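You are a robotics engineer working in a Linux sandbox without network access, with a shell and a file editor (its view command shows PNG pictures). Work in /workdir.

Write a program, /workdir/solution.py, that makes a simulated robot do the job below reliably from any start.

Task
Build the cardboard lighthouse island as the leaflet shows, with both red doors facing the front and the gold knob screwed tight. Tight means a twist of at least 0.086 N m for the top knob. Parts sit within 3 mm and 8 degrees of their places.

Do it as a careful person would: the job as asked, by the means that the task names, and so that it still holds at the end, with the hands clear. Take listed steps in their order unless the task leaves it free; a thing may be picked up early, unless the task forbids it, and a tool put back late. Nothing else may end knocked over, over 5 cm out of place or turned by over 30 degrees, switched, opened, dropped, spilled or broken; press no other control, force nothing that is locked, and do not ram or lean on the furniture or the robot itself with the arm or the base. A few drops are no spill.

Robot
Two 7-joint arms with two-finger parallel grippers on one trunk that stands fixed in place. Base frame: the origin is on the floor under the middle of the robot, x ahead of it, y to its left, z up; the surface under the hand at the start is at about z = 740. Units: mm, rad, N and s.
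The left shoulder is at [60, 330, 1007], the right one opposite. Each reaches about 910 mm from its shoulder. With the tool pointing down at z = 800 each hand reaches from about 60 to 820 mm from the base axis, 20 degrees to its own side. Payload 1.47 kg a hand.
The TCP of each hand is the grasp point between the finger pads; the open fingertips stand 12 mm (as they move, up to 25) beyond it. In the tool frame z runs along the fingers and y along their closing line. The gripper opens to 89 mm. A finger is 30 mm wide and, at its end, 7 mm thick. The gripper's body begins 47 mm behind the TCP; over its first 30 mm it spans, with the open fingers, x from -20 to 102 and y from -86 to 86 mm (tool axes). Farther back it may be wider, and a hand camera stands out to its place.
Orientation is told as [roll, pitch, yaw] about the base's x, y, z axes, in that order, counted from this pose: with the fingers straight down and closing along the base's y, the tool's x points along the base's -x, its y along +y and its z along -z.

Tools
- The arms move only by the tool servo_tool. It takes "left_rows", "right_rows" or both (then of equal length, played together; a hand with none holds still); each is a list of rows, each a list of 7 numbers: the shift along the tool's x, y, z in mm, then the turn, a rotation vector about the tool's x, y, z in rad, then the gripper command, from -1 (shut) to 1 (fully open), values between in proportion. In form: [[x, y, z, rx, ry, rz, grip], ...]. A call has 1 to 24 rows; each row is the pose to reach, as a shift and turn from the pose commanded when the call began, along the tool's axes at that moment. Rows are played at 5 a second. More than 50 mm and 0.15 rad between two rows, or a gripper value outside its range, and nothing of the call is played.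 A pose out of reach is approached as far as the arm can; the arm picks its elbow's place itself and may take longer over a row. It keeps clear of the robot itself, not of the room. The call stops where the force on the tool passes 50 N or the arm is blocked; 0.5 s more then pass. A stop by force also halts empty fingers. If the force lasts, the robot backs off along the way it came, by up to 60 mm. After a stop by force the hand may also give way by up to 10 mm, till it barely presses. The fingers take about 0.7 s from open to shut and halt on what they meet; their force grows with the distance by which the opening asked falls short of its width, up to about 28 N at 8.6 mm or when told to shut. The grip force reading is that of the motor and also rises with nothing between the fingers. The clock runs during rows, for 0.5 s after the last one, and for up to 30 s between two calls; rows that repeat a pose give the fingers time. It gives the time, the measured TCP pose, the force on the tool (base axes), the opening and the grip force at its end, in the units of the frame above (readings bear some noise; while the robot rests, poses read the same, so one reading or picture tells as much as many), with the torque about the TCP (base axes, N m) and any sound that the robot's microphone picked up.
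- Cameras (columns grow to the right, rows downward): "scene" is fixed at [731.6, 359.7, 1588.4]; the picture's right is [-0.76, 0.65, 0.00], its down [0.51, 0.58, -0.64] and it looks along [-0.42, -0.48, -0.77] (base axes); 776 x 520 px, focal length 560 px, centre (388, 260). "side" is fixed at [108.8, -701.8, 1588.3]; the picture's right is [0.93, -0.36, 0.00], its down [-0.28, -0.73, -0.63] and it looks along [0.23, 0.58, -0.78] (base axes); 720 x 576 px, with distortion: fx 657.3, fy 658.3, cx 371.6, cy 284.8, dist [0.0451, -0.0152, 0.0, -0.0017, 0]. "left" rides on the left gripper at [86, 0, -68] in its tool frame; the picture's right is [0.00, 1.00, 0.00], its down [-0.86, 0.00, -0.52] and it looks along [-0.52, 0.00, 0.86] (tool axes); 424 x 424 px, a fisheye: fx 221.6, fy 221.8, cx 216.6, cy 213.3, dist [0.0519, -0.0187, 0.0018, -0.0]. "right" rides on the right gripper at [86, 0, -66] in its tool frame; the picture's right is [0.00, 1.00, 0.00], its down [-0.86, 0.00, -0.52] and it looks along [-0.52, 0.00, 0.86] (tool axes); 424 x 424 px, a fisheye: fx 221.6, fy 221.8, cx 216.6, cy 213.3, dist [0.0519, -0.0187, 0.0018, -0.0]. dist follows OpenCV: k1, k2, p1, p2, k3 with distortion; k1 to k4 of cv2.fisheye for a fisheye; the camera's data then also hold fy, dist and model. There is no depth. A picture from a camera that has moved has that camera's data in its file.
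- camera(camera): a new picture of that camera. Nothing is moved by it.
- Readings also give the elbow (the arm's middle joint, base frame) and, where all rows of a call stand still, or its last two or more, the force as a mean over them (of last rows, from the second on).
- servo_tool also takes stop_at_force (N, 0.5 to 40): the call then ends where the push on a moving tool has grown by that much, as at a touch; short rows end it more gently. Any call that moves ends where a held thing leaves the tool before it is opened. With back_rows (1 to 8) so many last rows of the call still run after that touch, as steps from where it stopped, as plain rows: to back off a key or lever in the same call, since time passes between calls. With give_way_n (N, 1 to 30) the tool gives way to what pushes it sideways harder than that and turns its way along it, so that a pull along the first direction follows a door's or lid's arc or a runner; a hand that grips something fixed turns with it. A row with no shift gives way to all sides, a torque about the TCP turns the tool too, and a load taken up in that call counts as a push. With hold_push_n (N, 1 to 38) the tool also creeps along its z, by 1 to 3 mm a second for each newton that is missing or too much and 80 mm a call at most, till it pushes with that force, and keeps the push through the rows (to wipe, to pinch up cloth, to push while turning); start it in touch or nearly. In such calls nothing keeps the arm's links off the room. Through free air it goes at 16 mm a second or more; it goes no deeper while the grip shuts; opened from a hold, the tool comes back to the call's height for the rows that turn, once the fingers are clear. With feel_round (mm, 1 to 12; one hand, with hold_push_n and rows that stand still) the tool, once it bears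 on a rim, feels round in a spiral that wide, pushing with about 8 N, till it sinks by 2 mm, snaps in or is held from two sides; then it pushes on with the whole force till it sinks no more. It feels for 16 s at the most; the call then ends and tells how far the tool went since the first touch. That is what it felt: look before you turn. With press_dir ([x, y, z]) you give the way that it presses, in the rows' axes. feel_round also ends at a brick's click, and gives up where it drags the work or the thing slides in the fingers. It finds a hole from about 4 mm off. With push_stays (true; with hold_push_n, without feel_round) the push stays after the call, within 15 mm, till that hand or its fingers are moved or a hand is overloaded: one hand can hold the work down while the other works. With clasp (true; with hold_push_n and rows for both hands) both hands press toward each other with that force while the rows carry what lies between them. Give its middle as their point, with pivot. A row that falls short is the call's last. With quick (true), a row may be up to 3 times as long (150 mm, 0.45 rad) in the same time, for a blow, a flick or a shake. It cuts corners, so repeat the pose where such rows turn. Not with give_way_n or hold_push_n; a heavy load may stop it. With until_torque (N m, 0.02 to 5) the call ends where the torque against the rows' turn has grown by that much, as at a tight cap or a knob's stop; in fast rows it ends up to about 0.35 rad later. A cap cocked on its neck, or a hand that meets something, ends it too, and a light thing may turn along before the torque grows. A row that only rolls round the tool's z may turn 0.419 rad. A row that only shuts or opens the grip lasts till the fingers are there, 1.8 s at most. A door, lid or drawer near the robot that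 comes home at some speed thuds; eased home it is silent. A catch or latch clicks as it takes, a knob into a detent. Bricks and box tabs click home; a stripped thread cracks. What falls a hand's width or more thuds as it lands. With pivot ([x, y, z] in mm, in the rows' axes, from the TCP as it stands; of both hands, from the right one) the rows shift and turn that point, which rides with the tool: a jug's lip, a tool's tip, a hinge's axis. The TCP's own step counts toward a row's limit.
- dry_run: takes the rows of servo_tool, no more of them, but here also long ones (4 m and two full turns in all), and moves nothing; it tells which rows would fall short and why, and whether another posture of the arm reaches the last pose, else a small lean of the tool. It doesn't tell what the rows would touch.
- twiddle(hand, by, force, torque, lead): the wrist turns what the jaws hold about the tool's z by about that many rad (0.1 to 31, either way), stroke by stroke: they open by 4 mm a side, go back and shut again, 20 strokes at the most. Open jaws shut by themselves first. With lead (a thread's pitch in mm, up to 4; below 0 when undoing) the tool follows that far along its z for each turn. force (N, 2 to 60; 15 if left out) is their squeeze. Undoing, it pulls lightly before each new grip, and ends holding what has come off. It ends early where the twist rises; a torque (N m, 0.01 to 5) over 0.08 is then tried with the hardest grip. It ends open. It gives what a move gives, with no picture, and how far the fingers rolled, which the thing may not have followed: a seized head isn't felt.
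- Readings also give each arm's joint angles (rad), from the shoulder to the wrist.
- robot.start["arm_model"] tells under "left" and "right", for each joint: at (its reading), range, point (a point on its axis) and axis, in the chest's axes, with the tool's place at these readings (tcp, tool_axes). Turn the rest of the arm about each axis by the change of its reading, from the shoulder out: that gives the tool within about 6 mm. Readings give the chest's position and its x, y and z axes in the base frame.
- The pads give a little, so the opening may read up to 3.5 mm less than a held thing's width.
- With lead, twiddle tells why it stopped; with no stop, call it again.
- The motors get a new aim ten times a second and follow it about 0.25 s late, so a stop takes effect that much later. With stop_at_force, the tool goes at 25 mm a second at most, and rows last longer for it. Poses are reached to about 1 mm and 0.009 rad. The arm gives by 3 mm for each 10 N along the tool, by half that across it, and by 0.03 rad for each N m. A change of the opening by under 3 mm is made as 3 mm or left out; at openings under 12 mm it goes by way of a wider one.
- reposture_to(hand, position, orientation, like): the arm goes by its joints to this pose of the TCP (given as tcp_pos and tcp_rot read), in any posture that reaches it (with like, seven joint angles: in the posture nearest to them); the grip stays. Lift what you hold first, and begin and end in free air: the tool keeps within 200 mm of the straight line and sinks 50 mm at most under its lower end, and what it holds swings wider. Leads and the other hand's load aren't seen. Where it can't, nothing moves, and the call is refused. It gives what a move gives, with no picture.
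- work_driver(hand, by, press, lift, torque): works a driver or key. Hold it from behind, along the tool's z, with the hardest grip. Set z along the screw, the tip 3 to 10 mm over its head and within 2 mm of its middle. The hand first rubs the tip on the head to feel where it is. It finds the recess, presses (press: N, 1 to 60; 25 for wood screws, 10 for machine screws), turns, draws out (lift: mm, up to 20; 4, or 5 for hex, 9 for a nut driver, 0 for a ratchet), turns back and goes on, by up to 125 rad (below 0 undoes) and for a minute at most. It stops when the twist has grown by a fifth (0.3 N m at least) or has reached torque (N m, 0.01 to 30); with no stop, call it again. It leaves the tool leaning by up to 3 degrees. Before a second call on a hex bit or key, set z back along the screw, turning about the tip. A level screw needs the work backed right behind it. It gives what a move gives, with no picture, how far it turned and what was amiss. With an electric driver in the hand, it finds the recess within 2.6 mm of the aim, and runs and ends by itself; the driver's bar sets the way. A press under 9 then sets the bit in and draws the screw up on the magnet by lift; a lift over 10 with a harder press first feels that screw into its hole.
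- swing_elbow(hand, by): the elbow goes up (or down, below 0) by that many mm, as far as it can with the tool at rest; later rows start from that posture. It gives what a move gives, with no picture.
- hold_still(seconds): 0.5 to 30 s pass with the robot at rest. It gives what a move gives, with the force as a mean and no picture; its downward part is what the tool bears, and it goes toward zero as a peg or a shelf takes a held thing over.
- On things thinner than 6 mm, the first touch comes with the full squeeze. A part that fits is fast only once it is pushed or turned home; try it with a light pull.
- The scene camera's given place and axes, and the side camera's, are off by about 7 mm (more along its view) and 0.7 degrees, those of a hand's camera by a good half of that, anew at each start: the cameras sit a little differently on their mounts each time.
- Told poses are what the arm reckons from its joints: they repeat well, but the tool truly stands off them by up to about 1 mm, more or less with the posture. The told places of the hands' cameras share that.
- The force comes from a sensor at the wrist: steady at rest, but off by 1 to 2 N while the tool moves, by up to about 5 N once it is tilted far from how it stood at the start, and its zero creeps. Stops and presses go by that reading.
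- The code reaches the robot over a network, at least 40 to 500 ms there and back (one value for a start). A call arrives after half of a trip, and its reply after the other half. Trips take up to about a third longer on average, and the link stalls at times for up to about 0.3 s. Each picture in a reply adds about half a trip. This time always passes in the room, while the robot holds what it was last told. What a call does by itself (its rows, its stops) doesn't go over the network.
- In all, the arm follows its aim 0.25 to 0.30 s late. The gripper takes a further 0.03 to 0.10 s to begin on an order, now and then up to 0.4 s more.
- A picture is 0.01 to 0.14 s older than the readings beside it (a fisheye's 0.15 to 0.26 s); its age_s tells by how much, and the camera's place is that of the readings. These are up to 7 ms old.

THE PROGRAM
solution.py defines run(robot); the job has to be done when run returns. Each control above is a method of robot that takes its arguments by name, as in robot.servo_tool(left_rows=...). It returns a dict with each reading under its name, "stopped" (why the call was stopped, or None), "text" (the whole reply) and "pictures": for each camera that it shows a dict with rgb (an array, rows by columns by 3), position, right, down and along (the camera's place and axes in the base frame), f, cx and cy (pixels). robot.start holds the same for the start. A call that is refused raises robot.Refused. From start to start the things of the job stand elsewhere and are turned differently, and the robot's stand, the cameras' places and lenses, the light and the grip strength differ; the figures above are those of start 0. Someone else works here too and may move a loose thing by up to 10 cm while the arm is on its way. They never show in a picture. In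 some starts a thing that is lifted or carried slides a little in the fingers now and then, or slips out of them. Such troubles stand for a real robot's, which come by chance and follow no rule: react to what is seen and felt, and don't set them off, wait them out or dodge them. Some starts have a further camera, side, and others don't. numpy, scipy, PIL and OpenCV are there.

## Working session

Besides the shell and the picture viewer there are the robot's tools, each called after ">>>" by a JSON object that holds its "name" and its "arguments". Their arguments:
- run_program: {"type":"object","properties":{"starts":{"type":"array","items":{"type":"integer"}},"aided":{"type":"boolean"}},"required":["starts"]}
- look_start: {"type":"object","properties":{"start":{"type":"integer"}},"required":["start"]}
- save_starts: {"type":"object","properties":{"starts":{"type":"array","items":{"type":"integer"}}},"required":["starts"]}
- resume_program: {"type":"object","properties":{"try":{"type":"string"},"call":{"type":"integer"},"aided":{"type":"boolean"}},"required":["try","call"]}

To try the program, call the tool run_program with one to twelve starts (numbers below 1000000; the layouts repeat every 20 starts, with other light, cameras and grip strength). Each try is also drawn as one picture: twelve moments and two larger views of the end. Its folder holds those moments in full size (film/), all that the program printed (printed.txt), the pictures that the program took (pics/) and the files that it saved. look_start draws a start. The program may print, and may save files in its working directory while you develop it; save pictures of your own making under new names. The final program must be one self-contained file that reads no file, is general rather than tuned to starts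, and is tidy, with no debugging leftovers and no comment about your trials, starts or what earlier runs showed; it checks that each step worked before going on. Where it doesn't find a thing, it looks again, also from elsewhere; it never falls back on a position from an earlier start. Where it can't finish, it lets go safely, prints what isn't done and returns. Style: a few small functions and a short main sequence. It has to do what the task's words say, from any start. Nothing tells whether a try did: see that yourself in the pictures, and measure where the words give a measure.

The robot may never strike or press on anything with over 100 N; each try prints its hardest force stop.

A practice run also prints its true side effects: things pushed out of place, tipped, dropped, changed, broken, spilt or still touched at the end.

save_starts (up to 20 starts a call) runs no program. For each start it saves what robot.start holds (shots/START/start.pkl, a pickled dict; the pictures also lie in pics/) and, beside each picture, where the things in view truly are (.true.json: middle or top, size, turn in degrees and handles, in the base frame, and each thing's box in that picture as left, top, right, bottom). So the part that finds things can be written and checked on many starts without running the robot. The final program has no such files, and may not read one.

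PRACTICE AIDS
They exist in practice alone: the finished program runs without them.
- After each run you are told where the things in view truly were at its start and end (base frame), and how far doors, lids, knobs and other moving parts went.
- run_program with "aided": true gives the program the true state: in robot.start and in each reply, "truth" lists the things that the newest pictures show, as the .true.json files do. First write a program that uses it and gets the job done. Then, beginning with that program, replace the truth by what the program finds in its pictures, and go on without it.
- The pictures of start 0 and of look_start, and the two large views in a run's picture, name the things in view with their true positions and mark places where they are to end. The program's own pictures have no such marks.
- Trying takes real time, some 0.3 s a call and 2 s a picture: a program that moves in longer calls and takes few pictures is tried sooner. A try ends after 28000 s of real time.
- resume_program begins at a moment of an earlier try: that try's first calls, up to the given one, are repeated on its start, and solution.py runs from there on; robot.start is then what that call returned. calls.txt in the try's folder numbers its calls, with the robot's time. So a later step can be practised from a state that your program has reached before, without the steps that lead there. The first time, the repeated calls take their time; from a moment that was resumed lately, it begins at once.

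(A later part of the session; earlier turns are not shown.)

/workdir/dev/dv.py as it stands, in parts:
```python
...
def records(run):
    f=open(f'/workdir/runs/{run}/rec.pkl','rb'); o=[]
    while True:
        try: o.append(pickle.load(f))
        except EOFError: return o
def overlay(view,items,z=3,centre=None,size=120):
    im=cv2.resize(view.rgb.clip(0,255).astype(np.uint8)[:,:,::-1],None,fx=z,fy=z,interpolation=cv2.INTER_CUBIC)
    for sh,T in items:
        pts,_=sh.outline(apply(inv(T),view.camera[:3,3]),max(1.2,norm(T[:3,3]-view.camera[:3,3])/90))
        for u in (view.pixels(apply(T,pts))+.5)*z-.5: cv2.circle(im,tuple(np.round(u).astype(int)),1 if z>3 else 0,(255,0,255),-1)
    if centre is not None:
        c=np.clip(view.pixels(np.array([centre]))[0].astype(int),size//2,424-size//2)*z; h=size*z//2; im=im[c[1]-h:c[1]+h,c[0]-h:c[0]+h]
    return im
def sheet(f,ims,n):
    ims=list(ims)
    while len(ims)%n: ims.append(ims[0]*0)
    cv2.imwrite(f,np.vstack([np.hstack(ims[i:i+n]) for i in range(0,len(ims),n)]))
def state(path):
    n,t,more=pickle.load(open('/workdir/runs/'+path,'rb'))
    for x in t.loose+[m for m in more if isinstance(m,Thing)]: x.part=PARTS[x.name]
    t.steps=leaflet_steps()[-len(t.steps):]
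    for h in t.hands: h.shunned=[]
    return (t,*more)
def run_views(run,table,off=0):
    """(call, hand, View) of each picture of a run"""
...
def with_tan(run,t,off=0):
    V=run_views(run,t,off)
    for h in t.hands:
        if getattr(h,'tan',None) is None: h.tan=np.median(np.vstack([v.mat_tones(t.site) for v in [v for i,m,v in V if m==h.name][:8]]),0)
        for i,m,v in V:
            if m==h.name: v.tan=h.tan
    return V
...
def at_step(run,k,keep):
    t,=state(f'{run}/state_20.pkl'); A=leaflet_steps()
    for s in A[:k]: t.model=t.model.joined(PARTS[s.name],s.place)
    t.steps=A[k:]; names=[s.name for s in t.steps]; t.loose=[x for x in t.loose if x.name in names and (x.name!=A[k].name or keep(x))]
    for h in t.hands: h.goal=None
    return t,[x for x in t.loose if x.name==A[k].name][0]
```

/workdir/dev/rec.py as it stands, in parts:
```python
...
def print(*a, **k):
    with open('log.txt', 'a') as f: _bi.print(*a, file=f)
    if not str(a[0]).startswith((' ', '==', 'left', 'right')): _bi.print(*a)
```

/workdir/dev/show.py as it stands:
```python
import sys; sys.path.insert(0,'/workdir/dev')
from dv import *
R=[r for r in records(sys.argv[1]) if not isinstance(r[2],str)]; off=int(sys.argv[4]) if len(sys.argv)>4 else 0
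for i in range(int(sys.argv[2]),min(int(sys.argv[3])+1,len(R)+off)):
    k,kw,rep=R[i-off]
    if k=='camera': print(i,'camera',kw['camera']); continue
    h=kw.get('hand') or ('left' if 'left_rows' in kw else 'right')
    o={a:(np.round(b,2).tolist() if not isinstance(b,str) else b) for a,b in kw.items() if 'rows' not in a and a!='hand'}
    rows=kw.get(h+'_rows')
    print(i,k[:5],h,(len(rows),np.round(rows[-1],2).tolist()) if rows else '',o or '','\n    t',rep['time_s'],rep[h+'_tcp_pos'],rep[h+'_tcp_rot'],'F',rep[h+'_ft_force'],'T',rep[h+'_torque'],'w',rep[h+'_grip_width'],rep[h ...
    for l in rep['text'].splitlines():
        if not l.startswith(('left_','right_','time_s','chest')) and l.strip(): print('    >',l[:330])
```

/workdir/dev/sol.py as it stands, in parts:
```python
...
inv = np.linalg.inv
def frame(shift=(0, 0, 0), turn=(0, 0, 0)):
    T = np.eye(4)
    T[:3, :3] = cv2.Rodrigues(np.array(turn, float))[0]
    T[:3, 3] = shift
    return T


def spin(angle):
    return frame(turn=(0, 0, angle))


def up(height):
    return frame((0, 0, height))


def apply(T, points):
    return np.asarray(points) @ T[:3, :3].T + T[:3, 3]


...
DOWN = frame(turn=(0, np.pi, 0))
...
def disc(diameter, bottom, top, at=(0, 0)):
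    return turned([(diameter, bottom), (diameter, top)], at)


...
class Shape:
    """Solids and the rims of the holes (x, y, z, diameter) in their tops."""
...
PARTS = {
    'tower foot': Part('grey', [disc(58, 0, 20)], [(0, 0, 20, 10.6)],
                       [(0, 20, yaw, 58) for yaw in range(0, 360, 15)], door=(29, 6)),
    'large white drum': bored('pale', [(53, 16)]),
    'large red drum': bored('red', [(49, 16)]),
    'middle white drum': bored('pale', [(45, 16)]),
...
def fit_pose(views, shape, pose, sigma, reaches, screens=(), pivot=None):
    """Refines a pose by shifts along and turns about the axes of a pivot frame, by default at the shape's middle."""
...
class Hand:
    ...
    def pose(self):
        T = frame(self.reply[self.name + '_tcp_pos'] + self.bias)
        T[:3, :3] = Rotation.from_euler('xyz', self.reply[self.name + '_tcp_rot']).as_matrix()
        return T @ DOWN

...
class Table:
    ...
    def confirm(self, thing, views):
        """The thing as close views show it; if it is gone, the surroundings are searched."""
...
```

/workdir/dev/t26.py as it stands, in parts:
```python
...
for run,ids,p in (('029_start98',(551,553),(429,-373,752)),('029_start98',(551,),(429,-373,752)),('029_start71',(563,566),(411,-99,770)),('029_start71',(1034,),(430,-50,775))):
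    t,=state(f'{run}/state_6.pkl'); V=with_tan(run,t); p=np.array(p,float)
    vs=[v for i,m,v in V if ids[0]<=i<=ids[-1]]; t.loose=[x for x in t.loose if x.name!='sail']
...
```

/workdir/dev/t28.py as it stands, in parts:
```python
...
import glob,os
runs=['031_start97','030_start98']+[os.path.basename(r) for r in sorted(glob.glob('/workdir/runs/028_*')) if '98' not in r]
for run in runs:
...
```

View /workdir/v/a.png

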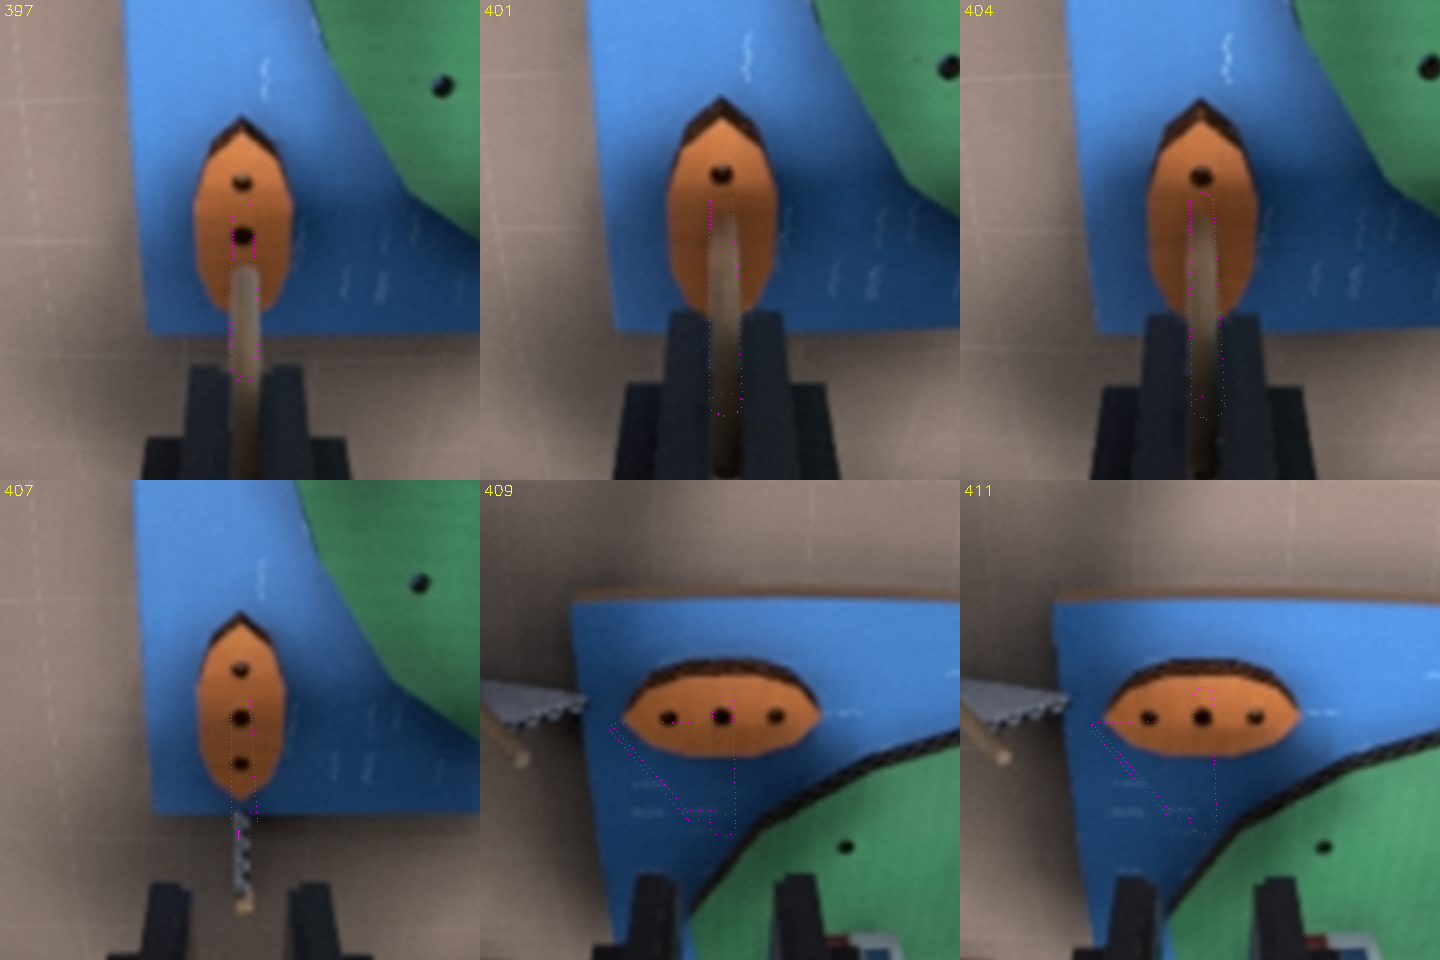

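```bash
cd /workdir/dev; cat > t31.py <<'E'
from dv import *
ims=[]
for run,ids,z in ('032_start104',(397,401,404),(77.9,)*3),('031_start97',(16,),(78.9,)),('030_start98',(16,20),(79,79)):
    t,=state(f'{run}/state_6.pkl'); V=run_views(run,t); S=t.steps[0]
    print([i for i,h,v in V][:12])
    for i,h,v in V:
        if i in ids:
            b,sup=fit_pose([v],t.model,t.board,[2,2,1,.003,.003,.006],(4,3,2,1.5),(),frame(apply(t.board@S.place,(0,0,16))))
            hole=Shape([disc(6.4,15.9,16)]); pose=v.tool@up(78)@DOWN@spin(np.pi/2)
            v.rgb=(v.rgb*1.4)
            im=overlay(v,[(hole,b@S.place),(Shape([disc(6,0,72)]),pose)],z=9,centre=apply(b@S.place,(0,0,20)),size=56); cv2.putText(im,str(i),(3,15),0,.5,(0,255,255),1); ims.append(im)
            print(i,apply(inv(b@S.place),pose[:3,3]))
sheet('/workdir/v/a.png',ims,3)
E
python3 t31.py
```

```text
[8, 12, 14, 18, 22, 26, 30, 32, 38, 42, 44, 48]
397 [ 0.04  0.2  35.15]
401 [ 0.45  1.15 10.31]
404 [-0.45  0.7  10.39]
[4, 6, 16, 22, 24, 26, 30, 32, 38, 43, 47, 49]
16 [-1.25  0.76 34.64]
[4, 6, 16, 20, 25, 27, 31, 37, 43, 47, 49, 59]
16 [-0.96 -0.2  35.44]
20 [ 0.85  1.04 16.01]
```

View /workdir/v/a.png

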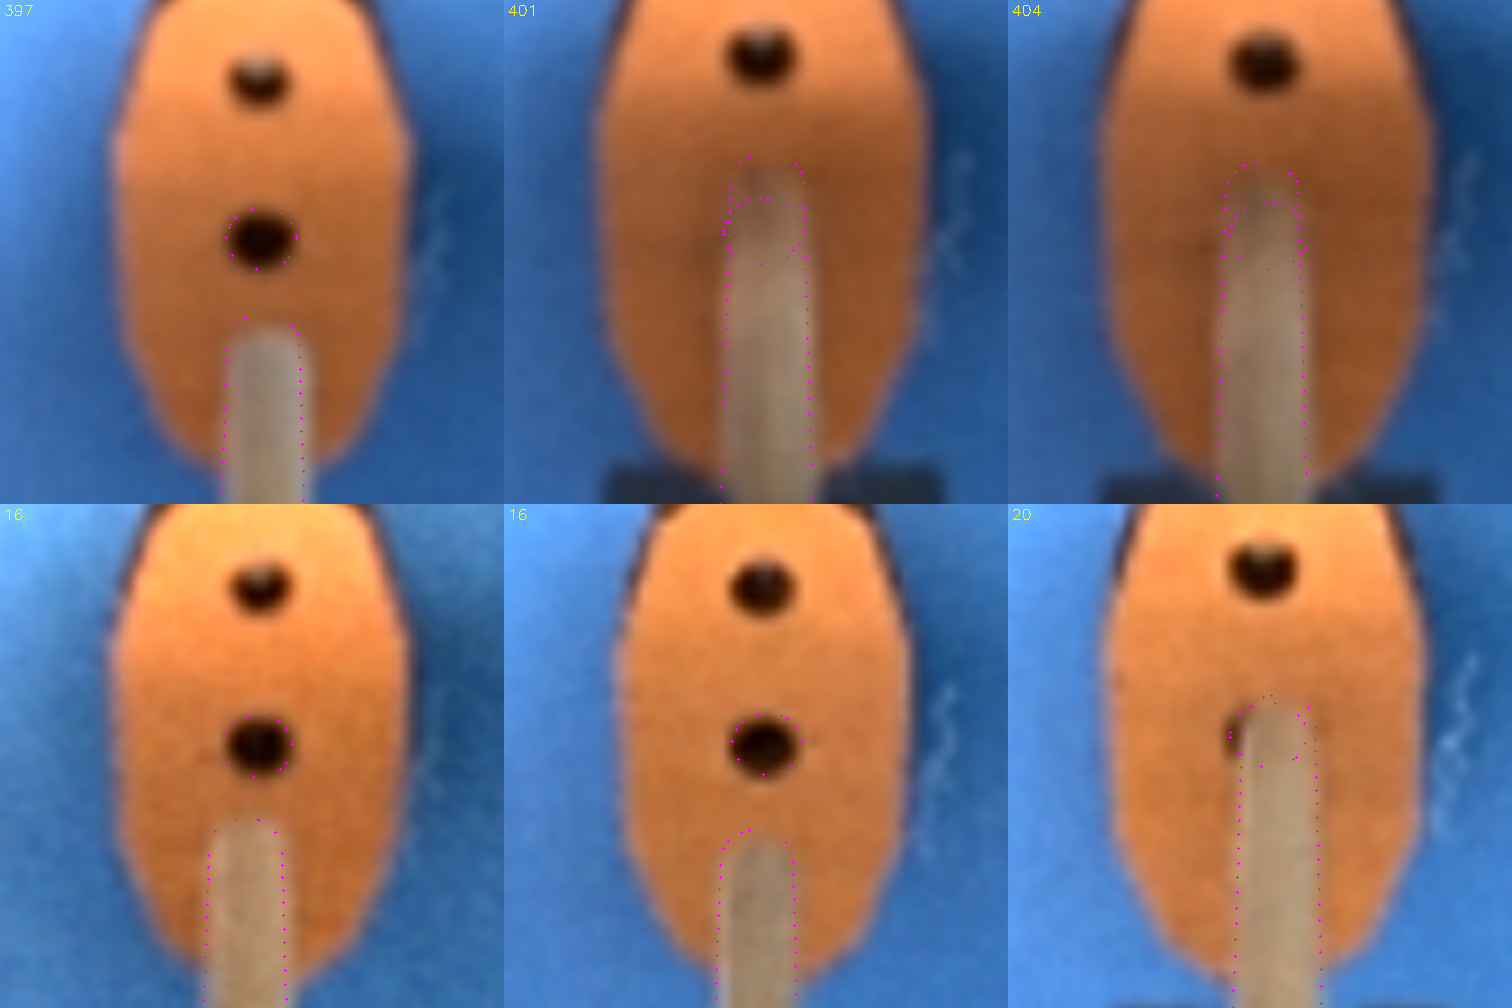

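```bash
cd /workdir/dev; python3 - <<'E'
import glob,re,collections
st=collections.defaultdict(list)
for f in sorted(glob.glob('/workdir/runs/0[23][0-9]_*/log.txt')):
    run=f.split('/')[-2]
    if int(run[:3])<22: continue
    name=None; seq=[]
    for l in open(f):
        if l.startswith('=='): name=' '.join(l.split()[1:-2])
        m=re.match(r'\s+push left (\S+) lowest (\S+) meets (\S+)',l)
        if m: seq.append(tuple(map(float,m.groups())))
        if seq and (l.startswith('      seated') or l.startswith('Trouble')):
            st[name].append((run,seq,l.strip()[:14])); seq=[]
for name,L in st.items():
    mid=[(r,[s[0] for s in seq][:6],res) for r,seq,res in L if any(lo+2.5<h<me-2.5 for h,lo,me in seq)]
    rim=sum(any(h>=me-2.5 and h>lo+2.5 for h,lo,me in seq) for r,seq,res in L)
    print(name,len(L),'rim',rim,'meets',L[0][1][0][2],'mid',len(mid))
    for m in mid[:9]: print('     ',*m)
E
```

```text
chimney pot 53 rim 6 meets 11.6 mid 1
      031_start97 [8.9, 1.8] seated 0.64 [-
tower foot 48 rim 3 meets 161.7 mid 1
      024_start24 [154.4, 105.1] seated 0.75 [ 
large white drum 43 rim 5 meets 141.7 mid 4
      024_start32 [119.0, 89.9] seated 0.71 [ 
      025_start45 [139.7, 99.8, 89.4] seated 0.68 [ 
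      027_start63 [99.4, 89.9] seated 0.76 [ 
      027_start68 [84.7, 0.2] seated 0.83 [-
large red drum 43 rim 7 meets 125.7 mid 7
      025_start56 [86.6, 71.7] seated 0.60 [0
      027_start62 [122.6, 72.2] seated 0.68 [-
      027_start71 [90.7, 72.2] seated 0.68 [0
      028_start86 [123.1, 70.8] seated 0.66 [-
      029_start98 [115.9, 69.6] seated 0.72 [-
      032_start104 [122.7, 68.3] seated 0.61 [0
      032_start107 [78.1, 71.9] seated 0.56 [0
middle white drum 44 rim 6 meets 109.7 mid 7
      025_start45 [107.5, 50.3, 49.1, 49.6, 49.3, 49.5] Trouble with t
      025_start53 [65.3, 50.1] seated 0.72 [0
      027_start68 [68.5, 56.0] seated 0.78 [-
      027_start71 [67.1, 55.6] seated 0.79 [0
      028_start86 [106.5, 52.5] seated 0.74 [ 
      028_start97 [107.1, 50.4] seated 0.75 [-
      032_start100 [63.7, 48.2] seated 0.75 [0
middle red drum 42 rim 6 meets 93.7 mid 2
      028_start86 [52.1, 37.6] seated 0.72 [-
      029_start68 [92.2, 44.7, 17.9] seated 0.80 [1
small white drum 42 rim 7 meets 77.7 mid 3
      027_start71 [29.5, 23.2] seated 0.73 [ 
      028_start80 [35.5, 23.4] seated 0.67 [ 
      028_start99 [28.2, 15.2] seated 0.74 [0
small red drum 42 rim 3 meets 61.7 mid 3
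      025_start45 [58.9, 18.4, 7.3] seated 0.66 [0
      027_start61 [16.1, 2.0] seated 0.68 [ 
      028_start93 [19.9, 7.2] seated 0.63 [-
gallery disc 43 rim 6 meets 45.7 mid 8
      024_start32 [43.0, 46.4, 1.7] seated 0.71 [-
      025_start41 [43.8, 2.1] seated 0.66 [-
      025_start51 [6.1, 0.3] seated 0.67 [-
      027_start67 [42.5, 2.7] seated 0.74 [-
      027_start68 [61.7, 53.8, 45.1, 39.7, -2.9] seated 0.00 [ 
      027_start69 [43.4, 2.3] seated 0.75 [-
      028_start80 [2.7, 0.4] seated 0.64 [-
      029_start77 [43.1, 18.9, -0.4] seated 0.71 [-
lantern drum 42 rim 5 meets 33.7 mid 4
      025_start44 [30.9, 2.3] seated 0.60 [0
      027_start68 [32.3, 2.0] seated 0.64 [ 
      027_start77 [31.1, 1.8] seated 0.70 [0
      028_start81 [30.9, 1.8] seated 0.66 [0
tower roof 39 rim 1 meets 13.7 mid 2
      027_start61 [3.2, 1.5] seated 0.49 [ 
      029_start97 [4.8, 1.0] seated 0.46 [ 
gold knob 37 rim 8 meets 10.6 mid 2
      024_start32 [8.8, 7.3] seated 0.70 [0
      029_start71 [7.6] seated 0.62 [ 
buoy 37 rim 6 meets 27.1 mid 3
      027_start61 [24.0, 1.2] seated 0.67 [-
      028_start95 [24.2, 2.1] seated 0.67 [-
      028_start99 [15.9, 0.8] seated 0.62 [-
boat 36 rim 8 meets 11.6 mid 3
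      025_start51 [2.1] seated 0.68 [0
      032_start101 [8.9, 1.6] seated 0.76 [0
      032_start106 [9.4, 2.0] seated 0.67 [ 
cottage 36 rim 5 meets 51.6 mid 2
      028_start99 [49.3, 2.2] seated 0.77 [0
      032_start101 [49.4, 52.2, 52.0, 51.7, 50.9, 1.7] seated 0.74 [0
sail 36 rim 13 meets 15.6 mid 2
      032_start104 [10.3, 10.4] seated 0.03 [-
      032_start104 [12.7] seated 0.14 [-
cottage roof 30 rim 4 meets 27.6 mid 1
      032_start103 [25.8, 27.7, 27.6, 27.4, 28.7, 27.7] seated 0.59 [-
fir tree 58 rim 10 meets 11.6 mid 2
      025_start45 [2.8] seated 0.47 [-
      032_start105 [6.1, 5.6] seated 0.08 [-
```

```bash
cd /workdir/dev; awk '/== fir tree/,0' ../runs/032_start105/log.txt | grep -v 'again \(chim\|cott\)' | cut -c1-175 | head -75
```

```text
== fir tree 470 1145
      again fir tree 0.57>0.53 [ 0.53 -0.25 -0.74]
   plan hand_over right cost 0.3 match 0.53 lean 9 wound 228 [ 2.  0. 14.] [ 337.5 -524.6  754.4] tilt 114
      grip 6 6.0 26.5 [0.4, 0.9, 0.0]
      held 0.17/0.17 [-0.9 -0.5 -0.5  0.1 -0.6 -0.1] 5.7
      offered 0.24 [ 2.77 15.51 -8.66] [60, 46] 137 148
      grip 32 31.5 9.2 [-0.8, 2.3, 0.0]
      held 0.21/0.21 [ 0.3  0.2  0.4  0.  -0.4 -0. ] 31.2
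      board 0.66 n 1066 [-0.34  0.99  0.74] [-0.92  5.96 -0.34]
      push left 6.1 lowest -1.0 meets 11.6 [ 0.31 -0.85] [0.7, 0.0, 3.3]
      held 0.21/0.21 [ 0.3 -0.2  0.3 -0.1  0.3  0. ] 31.2
      board 0.65 n 939 [0.23 0.1  0.42] [-2.36  4.96 -1.05]
      stuck at 6.0 > 5.5 meets 11.6 [ 0.54 -0.68]
      push left 5.6 lowest -1.0 meets 11.6 [-0.41  0.32] [-1.0, 0.9, 3.9]
      held 0.22/0.22 [ 0.6 -0.1  0.6  0.  -0.  -0. ] 31.2
      board 0.64 n 925 [-0.08  0.1   0.14] [-2.44  4.95 -0.2 ]
      stuck at 5.0 > 4.6 meets 11.6 [-0.31  0.29]
      board 0.64 n 1356 [ 0.02 -0.32  0.05] [0.82 5.87 1.84]
      seated 0.08 [-0.15  0.09  1.4 ] [-0.26 -0.61 -0.15]
      board 0.67 n 1380 [ 0.8  -0.08 -0.43] [-0.47  1.03 -1.32]
      seated 0.00 [ 0.15 -0.08  1.37] [ 0.07 -0.22  0.12]
      board 0.70 n 1600 [-0.88 -0.31 -0.91] [-2.03 -0.73 -3.1 ]
      seated 0.17 [ 0.15  0.11 -2.05] [-2.7  -2.61 -0.06]
      board 0.66 n 1706 [ 0.5   0.37 -0.56] [-0.57  5.07  2.07]
      seated 0.00 [0.19 0.15 1.61] [-1.46  2.41  0.01]
Trouble with the fir tree: the fir tree is not at its place.
      board 0.66 n 1294 [-0.12 -0.23  0.32] [ 4.01 -1.06  4.05]
      seated 0.04 [-0.05  0.1  -0.55] [-2.07  0.27  0.23]
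      again fir tree 0.62>0.58 [ 0.38  0.23 -0.41]
   plan None right cost 0.6 match 0.58 lean 15 wound 182 [ 7.  0. 43.] [ 220.5 -211.   779.9] tilt 0
      grip 32 31.2 9.6 [0.1, 0.8, -0.4]
      weight -0.5
      held 0.31/0.32 [-0.9  0.4 -0.3 -0.5 17.8  0.3] 30.9
      board 0.62 n 889 [ 0.15 -0.27 -0.24] [ 1.34  2.11 -0.69]
      held 0.46/0.46 [-0.1  0.1 -0.1  0.  -1.2  0. ] 30.9
      board 0.61 n 1065 [-0.41 -0.14  0.28] [ 1.2  -3.39  2.21]
      push left 20.3 lowest 2.0 meets 11.6 [-0.38  0.24] [-0.5, 1.6, 3.7]
      held 0.29/0.35 [ -0.2  -0.1  -0.1  -0.4 -14.3   0.2] 30.9
      board 0.60 n 978 [ 0.14 -0.16 -0.2 ] [ 0.74 -5.15  0.44]
      stuck at 21.6 > 11.6 meets 11.6 [31.05 -8.88]
      push left 2.1 lowest 2.0 meets 11.6 [0.45 0.58] [-0.1, 0.7, 0.1]
      board 0.67 n 1263 [-0.24  0.08  0.17] [ 2.29 -1.83 -0.82]
      seated 0.10 [-0.29  0.21  4.16] [-0.74 -4.67  0.23]
      board 0.66 n 1392 [ 0.19  0.23 -0.22] [-0.79 -1.46 -2.09]
      seated 0.07 [-0.1  -0.14 -4.68] [ 1.99  0.46 -0.11]
      board 0.68 n 1339 [ 0.3  -0.27 -0.06] [ 3.78  1.59 -1.03]
      seated 0.05 [-0.05 -0.04 -4.85] [-1.13  0.27  0.15]
      board 0.67 n 1275 [ 0.51  0.12 -0.09] [-0.49  2.88  0.79]
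      seated 0.00 [ 0.62 -0.06  3.22] [-0.02  3.28 -0.08]
Trouble with the fir tree: the fir tree is not at its place.
      board 0.68 n 1325 [-0.6   0.19  0.14] [ 3.08  2.88 -0.29]
      seated 0.05 [-0.08  0.23  2.77] [-0.72  1.9  -0.2 ]
Trouble with the fir tree: the fir tree is nowhere to be seen.
      board 0.63 n 1633 [-0.14 -0.26 -0.58] [-1.2   1.75 -0.53]
      seated 0.06 [-0.26 -0.05  0.05] [ 1.18 -1.34  0.09]
      new fir tree 0.30 [378.73 -81.55 811.57] 1
      again fir tree 0.30>0.41 [ 0.08  0.16 -0.52]
   plan None right cost 0.7 match 0.41 lean 15 wound 57 [ 7.  0. 43.] [378.8 -81.4 811. ] tilt 0
      grip 32 31.2 8.3 [-0.6, 1.1, 0.2]
      weight 0.2
      held 0.48/0.48 [-0.4  0.3 -0.4  0.   0.6 -0. ] 31.2
      board 0.65 n 1028 [-0.71  0.32 -0.59] [ 2.53 -0.87  3.35]
      push left 0.4 lowest -0.4 meets 11.6 [0.81 0.32] [-0.5, 0.7, 2.9]
      board 0.65 n 1230 [0.67 0.2  0.15] [ 1.82 -0.66 -0.87]
      seated 0.35 [0.12 0.27 0.11] [-0.14 -0.25 -0.03]
== fir tree 717 1692
Trouble with the fir tree: the fir tree is nowhere to be seen.
      board 0.70 n 1800 [-0.25  0.11  0.21] [ 1.51 -0.52 -1.71]
      seated 0.01 [ 0.   -0.15 -0.23] [ 1.54  0.2  -0.03]
Trouble with the fir tree: the fir tree is nowhere to be seen.
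      board 0.64 n 1539 [ 0.13 -0.34  0.63] [3.22 1.81 1.62]
      seated 0.01 [0.02 0.03 0.13] [-0.44  0.13 -0.11]
Trouble with the fir tree: the fir tree is nowhere to be seen.
      board 0.61 n 1456 [ 0.12 -0.79 -0.28] [ 1.02 -0.16 -3.79]
      seated 0.01 [ 0.07  0.01 -0.12] [-1.12  0.99  0.04]
```

```bash
cd /workdir/dev; cat > t32.py <<'E'
from dv import *
run=sys.argv[1]; t,=state(f'{run}/state_20.pkl'); V=run_views(run,t); a,b=int(sys.argv[2]),int(sys.argv[3]); ims=[]
n=int(sys.argv[4]) if len(sys.argv)>4 else 4
for i,h,v in V:
    if a<=i<=b:
        im=v.rgb.clip(0,255).astype(np.uint8)[:,:,::-1].copy()[100:400,62:362]; im=cv2.resize(im,(380,380),interpolation=cv2.INTER_CUBIC); cv2.putText(im,f'{i} {h}',(3,15),0,.5,(0,255,255),1); ims.append(im)
sheet('/workdir/v/a.png',ims[:16],n)
E
python3 t32.py 032_start105 471 560
```

```text
(no output)
```

View /workdir/v/a.png

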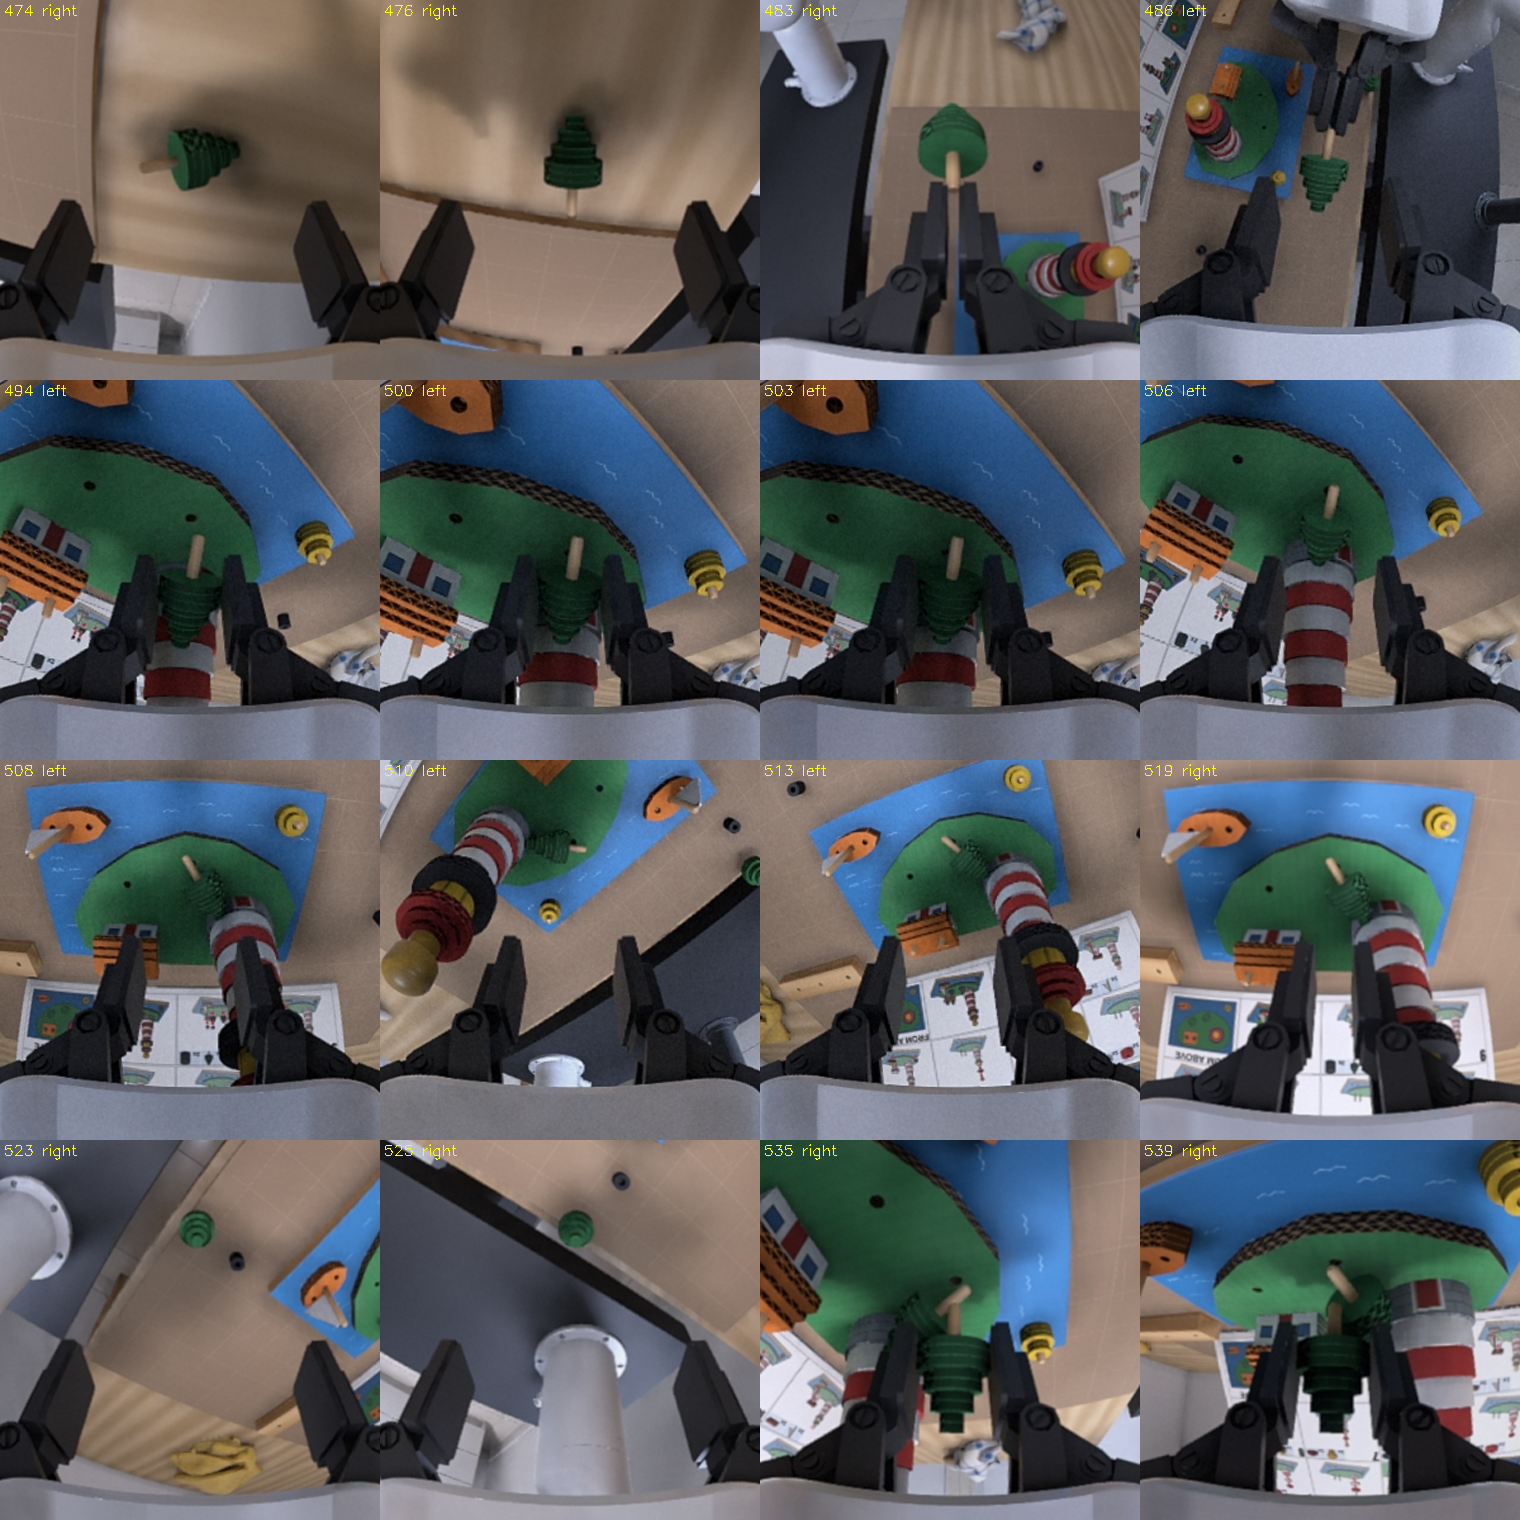

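```bash
cd /workdir/dev; python3 show.py 032_start105 477 500 | grep -v joints | cut -c1-180;  grep -h 'held' ../runs/02[4-9]*/log.txt ../runs/03*/log.txt | awk '{split($2,a,"/"); printf "%.1f\n", int(a[2]*10)/10}' | sort | uniq -c; python3 - <<'E'
import glob,re,collections
st=collections.defaultdict(list)
for f in sorted(glob.glob('/workdir/runs/0[23][0-9]_*/log.txt')):
    run=f.split('/')[-2]
    if int(run[:3])<27: continue
    first=False
    for l in open(f):
        if l.startswith('=='): name=' '.join(l.split()[1:-2])
        if l.startswith('      grip'): first=True
        m=re.match(r'\s+held (\S+)/(\S+) (.*)',l)
        if m and first:
            first=False; st[name].append((float(m[2]),run))
for n,L in st.items(): L.sort(); print(n,len(L),'median',L[len(L)//2][0],[f'{a} {b[1:3]}_{b[9:]}' for a,b in L[:7]])
E
```

```text
477 servo right (5, [-31.57, -6.18, 8.7, -0.11, 0.11, -0.01, -0.64])  
    t 1165.4 [337.5, -491.6, 806.9] [0.11, 0.103, 1.78] F [-0.1, 0.8, 0.1] T [-0.13, 0.01, 0.01] w 15.6 0.0
    > head pan, tilt: [-0.337, 1.061]
478 servo right (5, [-2.33, 0.7, 26.91, -0.0, 0.0, 0.0, -0.64]) {'stop_at_force': 5} 
    t 1167.3 [333.7, -492.9, 780.0] [0.113, 0.107, 1.775] F [0.1, 1.1, 0.4] T [-0.16, 0.03, 0.01] w 15.6 0.0
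    > head pan, tilt: [-0.337, 1.061]
479 servo right (2, [0.0, -0.0, 0.0, 0.0, 0.0, -0.0, -0.97])  
    t 1168.6 [333.8, -493.3, 779.8] [0.113, 0.105, 1.775] F [0.4, 0.9, 0.0] T [-0.14, 0.07, 0.0] w 6.0 26.5
    > head pan, tilt: [-0.337, 1.061]
480 servo right (5, [2.53, -0.01, -23.87, -0.0, -0.0, -0.0, -0.97])  
    t 1170.2 [337.3, -492.2, 804.4] [0.113, 0.107, 1.775] F [-0.1, 1.0, -0.2] T [-0.16, 0.01, 0.01] w 6.0 26.2
    > head pan, tilt: [-0.337, 1.061]
481 servo right (22, [-290.0, -34.16, -223.98, 0.95, -0.26, -1.96, -0.97])  
    t 1175.7 [331.6, -174.7, 990.9] [-0.586, 0.4, -2.574] F [0.0, 0.5, 0.0] T [-0.04, -0.01, -0.01] w 5.7 26.7
    > head pan, tilt: [-0.337, 1.061]
482 servo right (11, [91.75, -115.94, 35.03, 0.13, 0.34, -0.89, -0.97])  
    t 1178.5 [330.2, -39.4, 1058.7] [0.0, 1.042, -1.574] F [0.4, 0.8, 0.1] T [-0.06, -0.01, 0.04] w 5.7 27.2
    > head pan, tilt: [-0.337, 1.061]
483 camera right
484 servo left (20, [-109.32, 368.11, -29.48, -0.86, 0.33, 1.67, 0.08])  
    t 1184.0 [331.4, 49.6, 1120.2] [0.318, 0.762, 1.913] F [0.3, 1.9, -0.6] T [-0.26, 0.07, -0.03] w 48.0 0.1
    > head pan, tilt: [-0.337, 1.061]
485 servo left (2, [-0.27, -4.1, -0.44, 0.01, 0.0, -0.01, 0.08])  
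    t 1185.0 [335.9, 50.5, 1119.2] [0.311, 0.756, 1.918] F [0.5, 1.8, -0.3] T [-0.22, 0.07, -0.06] w 48.0 0.0
    > head pan, tilt: [-0.337, 1.061]
486 camera left
487 servo left (9, [-16.13, -6.41, 54.23, -0.03, 0.04, 0.0, 0.08]) {'stop_at_force': 4} 
    t 1188.4 [334.5, 23.2, 1069.4] [0.342, 0.794, 1.929] F [0.6, 1.9, -0.4] T [-0.22, 0.09, -0.06] w 48.0 0.0
    > head pan, tilt: [-0.337, 1.061]
488 servo left (2, [0.0, -0.0, 0.0, -0.0, 0.0, -0.0, -0.38])  
    t 1189.6 [334.2, 23.4, 1069.5] [0.342, 0.794, 1.927] F [-0.8, 2.3, 0.0] T [-0.21, 0.1, -0.09] w 31.5 9.2
    > head pan, tilt: [-0.337, 1.061]
489 servo right (2, [0.0, 0.0, -0.0, 0.0, 0.0, 0.0, -0.64])  
    t 1190.9 [329.9, -39.4, 1058.5] [-0.002, 1.042, -1.577] F [0.0, 0.8, 0.6] T [-0.11, -0.03, -0.01] w 15.9 0.0
    > head pan, tilt: [-0.337, 1.061]
490 servo right (6, [-0.0, 0.0, -70.0, 0.0, -0.0, 0.0, -0.64])  
    t 1192.7 [329.8, -100.0, 1093.7] [0.002, 1.044, -1.569] F [0.0, 0.7, -0.2] T [0.0, -0.03, 0.0] w 15.9 0.1
    > head pan, tilt: [-0.337, 1.061]
491 servo right (4, [0.0, -0.0, 0.0, -0.0, -0.0, 0.0, -0.64])  
    t 1194.2 [329.8, -99.8, 1093.7] [0.0, 1.044, -1.569] F [0.1, 0.7, -0.1] T [-0.01, -0.02, 0.01] w 15.9 0.1
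    > head pan, tilt: [-0.337, 1.061]
492 repos right  {'position': [280.0, -430.0, 1090.0], 'orientation': [0.0, 0.0, 2.71], 'like': [-0.28, 0.0, 0.0, 1.7, 0.0, 1.3, 0.0]} 
    t 1196.6 [279.9, -430.4, 1090.2] [-0.002, 0.0, 2.712] F [0.1, 1.0, 0.4] T [-0.17, 0.03, -0.01] w 15.9 0.0
    > head pan, tilt: [-0.337, 1.061]
493 servo left (18, [-73.06, -95.67, 228.85, -0.05, -1.11, 1.0, -0.38])  
    t 1201.0 [389.9, -89.8, 843.6] [0.002, -0.258, 0.75] F [0.0, -0.2, 0.2] T [0.03, 0.01, -0.01] w 31.2 8.5
    > head pan, tilt: [-0.337, 1.061]
494 camera left
495 servo left (3, [1.73, 0.56, 10.76, 0.0, 0.0, -0.0, -0.38])  
    t 1202.9 [390.6, -89.0, 832.8] [0.002, -0.257, 0.759] F [-0.1, -0.3, 0.2] T [0.05, 0.02, 0.0] w 31.2 8.7
    > head pan, tilt: [-0.337, 1.061]
496 servo left (15, [5.33, 0.43, 20.36, 0.0, 0.0, 0.01, -0.38]) {'stop_at_force': 3.0} 
    t 1206.2 [390.3, -88.0, 821.4] [-0.002, -0.25, 0.752] F [-0.3, 0.0, 0.2] T [0.0, -0.02, -0.03] w 31.2 8.8
    > head pan, tilt: [-0.337, 1.061]
    > stopped in row 13 (left hand): the force on the tool changed by as much as was asked; the commanded pose now lies on the row's line, as far along as the tool got
497 servo left (6, [-0.0, 0.0, -0.0, -0.0, -0.0, 0.0, -0.38]) {'hold_push_n': 4.0, 'press_dir': [0.25, 0.0, 0.97]} 
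    t 1208.0 [390.7, -88.2, 819.1] [-0.002, -0.251, 0.752] F [-0.7, 1.3, 4.4] T [0.1, 0.04, -0.01] w 31.2 8.5
    > head pan, tilt: [-0.337, 1.061]
498 servo left (4, [2.41, -0.03, 6.96, -0.0, -0.0, -0.0, -0.38]) {'stop_at_force': 3.0} 
    t 1209.2 [390.7, -89.5, 819.0] [0.002, -0.26, 0.751] F [0.0, -0.1, 0.3] T [0.02, 0.03, -0.02] w 31.2 8.6
    > head pan, tilt: [-0.337, 1.061]
    > stopped in row 3 (left hand): the force on the tool changed by as much as was asked; the commanded pose now lies on the row's line, as far along as the tool got
499 servo left (6, [-0.0, -0.0, 0.0, 0.0, 0.0, 0.0, -0.38]) {'hold_push_n': 4.0, 'press_dir': [0.26, -0.0, 0.97]} 
    t 1211.0 [390.6, -89.5, 818.9] [-0.002, -0.262, 0.752] F [0.7, 0.0, 3.3] T [0.09, -0.04, -0.01] w 31.2 8.8
    > head pan, tilt: [-0.337, 1.061]
500 camera left
     14 0.0
     13 0.1
     10 0.2
     56 0.3
     82 0.4
    159 0.5
    269 0.6
    338 0.7
    129 0.8
tower foot 34 median 0.74 ['0.58 29_68', '0.61 32_105', '0.64 32_104', '0.66 32_103', '0.67 27_67', '0.67 28_81', '0.68 29_67']
large white drum 34 median 0.72 ['0.63 29_98', '0.65 27_71', '0.65 28_80', '0.65 32_104', '0.65 32_107', '0.66 29_64', '0.68 28_98']
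large red drum 34 median 0.78 ['0.67 29_64', '0.68 29_68', '0.71 28_80', '0.71 28_97', '0.71 29_98', '0.72 28_86', '0.72 28_98']
middle white drum 34 median 0.77 ['0.65 28_93', '0.65 29_97', '0.67 27_74', '0.68 27_62', '0.69 28_97', '0.69 28_98', '0.69 29_68']
middle red drum 33 median 0.79 ['0.65 29_68', '0.67 28_98', '0.7 32_107', '0.71 27_62', '0.71 32_103', '0.73 27_68', '0.74 28_80']
small white drum 33 median 0.74 ['0.42 27_61', '0.51 27_68', '0.61 27_63', '0.62 32_104', '0.65 32_103', '0.66 29_63', '0.67 29_97']
small red drum 33 median 0.79 ['0.47 32_101', '0.65 29_68', '0.7 27_61', '0.71 29_64', '0.71 32_102', '0.73 28_95', '0.73 32_104']
gallery disc 34 median 0.62 ['0.34 27_68', '0.44 29_68', '0.52 32_104', '0.53 29_71', '0.54 27_71', '0.54 32_103', '0.55 27_62']
lantern drum 33 median 0.77 ['0.63 27_69', '0.63 29_68', '0.66 28_93', '0.67 27_68', '0.68 27_66', '0.73 28_98', '0.74 28_97']
tower roof 32 median 0.52 ['0.36 28_81', '0.39 29_68', '0.4 32_103', '0.4 32_106', '0.42 32_100', '0.42 32_104', '0.44 27_68']
gold knob 30 median 0.69 ['0.53 27_71', '0.55 29_68', '0.55 29_71', '0.57 27_61', '0.57 29_77', '0.59 29_64', '0.6 27_68']
buoy 30 median 0.63 ['0.45 27_68', '0.49 29_68', '0.51 29_71', '0.51 32_104', '0.52 32_100', '0.52 32_103', '0.56 27_71']
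boat 29 median 0.68 ['0.5 28_81', '0.54 27_71', '0.55 32_103', '0.56 29_71', '0.57 29_68', '0.58 27_68', '0.6 28_99']
cottage 29 median 0.78 ['0.67 32_100', '0.71 29_71', '0.71 32_102', '0.74 27_69', '0.74 27_71', '0.75 29_64', '0.75 29_77']
sail 37 median 0.66 ['0.24 29_71', '0.3 29_71', '0.44 32_104', '0.47 29_97', '0.47 29_98', '0.49 29_71', '0.5 32_104']
cottage roof 29 median 0.61 ['0.16 32_103', '0.43 32_103', '0.48 32_103', '0.52 32_100', '0.53 28_99', '0.55 32_104', '0.56 27_71']
fir tree 62 median 0.5 ['0.17 32_105', '0.21 32_105', '0.31 32_102', '0.32 28_93', '0.32 32_105', '0.34 29_68', '0.34 32_103']
chimney pot 47 median 0.54 ['0.35 32_103', '0.39 29_68', '0.39 32_104', '0.4 32_104', '0.41 28_80', '0.42 32_101', '0.44 28_93']
```

```bash
cd /workdir/dev; cat > mkloads.py <<'E'
# collects (run, call, name, View, believed pose) for held parts by replaying confirm on recorded views
from dv import *
import sol
sol.print=lambda *a,**k:None
def tool_of(rep,h):
    T=frame(rep[h+'_tcp_pos']); T[:3,:3]=Rotation.from_euler('xyz',rep[h+'_tcp_rot']).as_matrix(); return T@DOWN
out=[]
run='032_start105'; t,=state(f'{run}/state_4.pkl'); V={i:v for i,h,v in with_tan(run,t)}; R=[r for r in records(run) if not isinstance(r[2],str)]
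th=[x for x in t.loose if x.name=='fir tree' and x.tilted][0]; th=t.confirm(th,[V[474],V[476]])
out.append((run,483,'fir tree',V[483],inv(tool_of(R[479][2],'right'))@th.pose))
out.append((run,494,'fir tree',V[494],inv(tool_of(R[493][2],'left'))@t.board@t.steps[0].place@up(32)))
th=[x for x in t.loose if x.name=='fir tree' and not x.tilted][0]; th=t.confirm(th,[V[523],V[525]])
for i in range(526,534): print(i,R[i][0],R[i][2].get('right_tcp_pos'),R[i][2].get('right_grip_width'))
k=[i for i in range(526,534) if R[i][2].get('right_grip_width',99)<33][0]
for i in 535,539: out.append((run,i,'fir tree',V[i],inv(tool_of(R[k][2],'right'))@th.pose))
pickle.dump(out,open('/tmp/loads.pkl','wb'))
sheet('/workdir/v/a.png',[overlay(v,[(PARTS[n],v.tool@p)],3,apply(v.tool@p,(0,0,20)),150) for r,i,n,v,p in out],4)
E
OMP_NUM_THREADS=1 python3 mkloads.py
```

```text
526 servo_tool [224.4, -208.4, 838.2] 42.0
527 servo_tool [223.9, -208.7, 791.9] 42.0
528 hold_still [223.9, -208.8, 791.9] 42.0
529 servo_tool [223.9, -208.8, 791.9] 31.2
530 servo_tool [224.4, -208.5, 800.9] 31.2
531 hold_still [224.4, -208.4, 800.9] 31.2
532 servo_tool [224.3, -208.7, 825.1] 31.2
533 servo_tool [385.1, -94.1, 862.2] 31.2
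```

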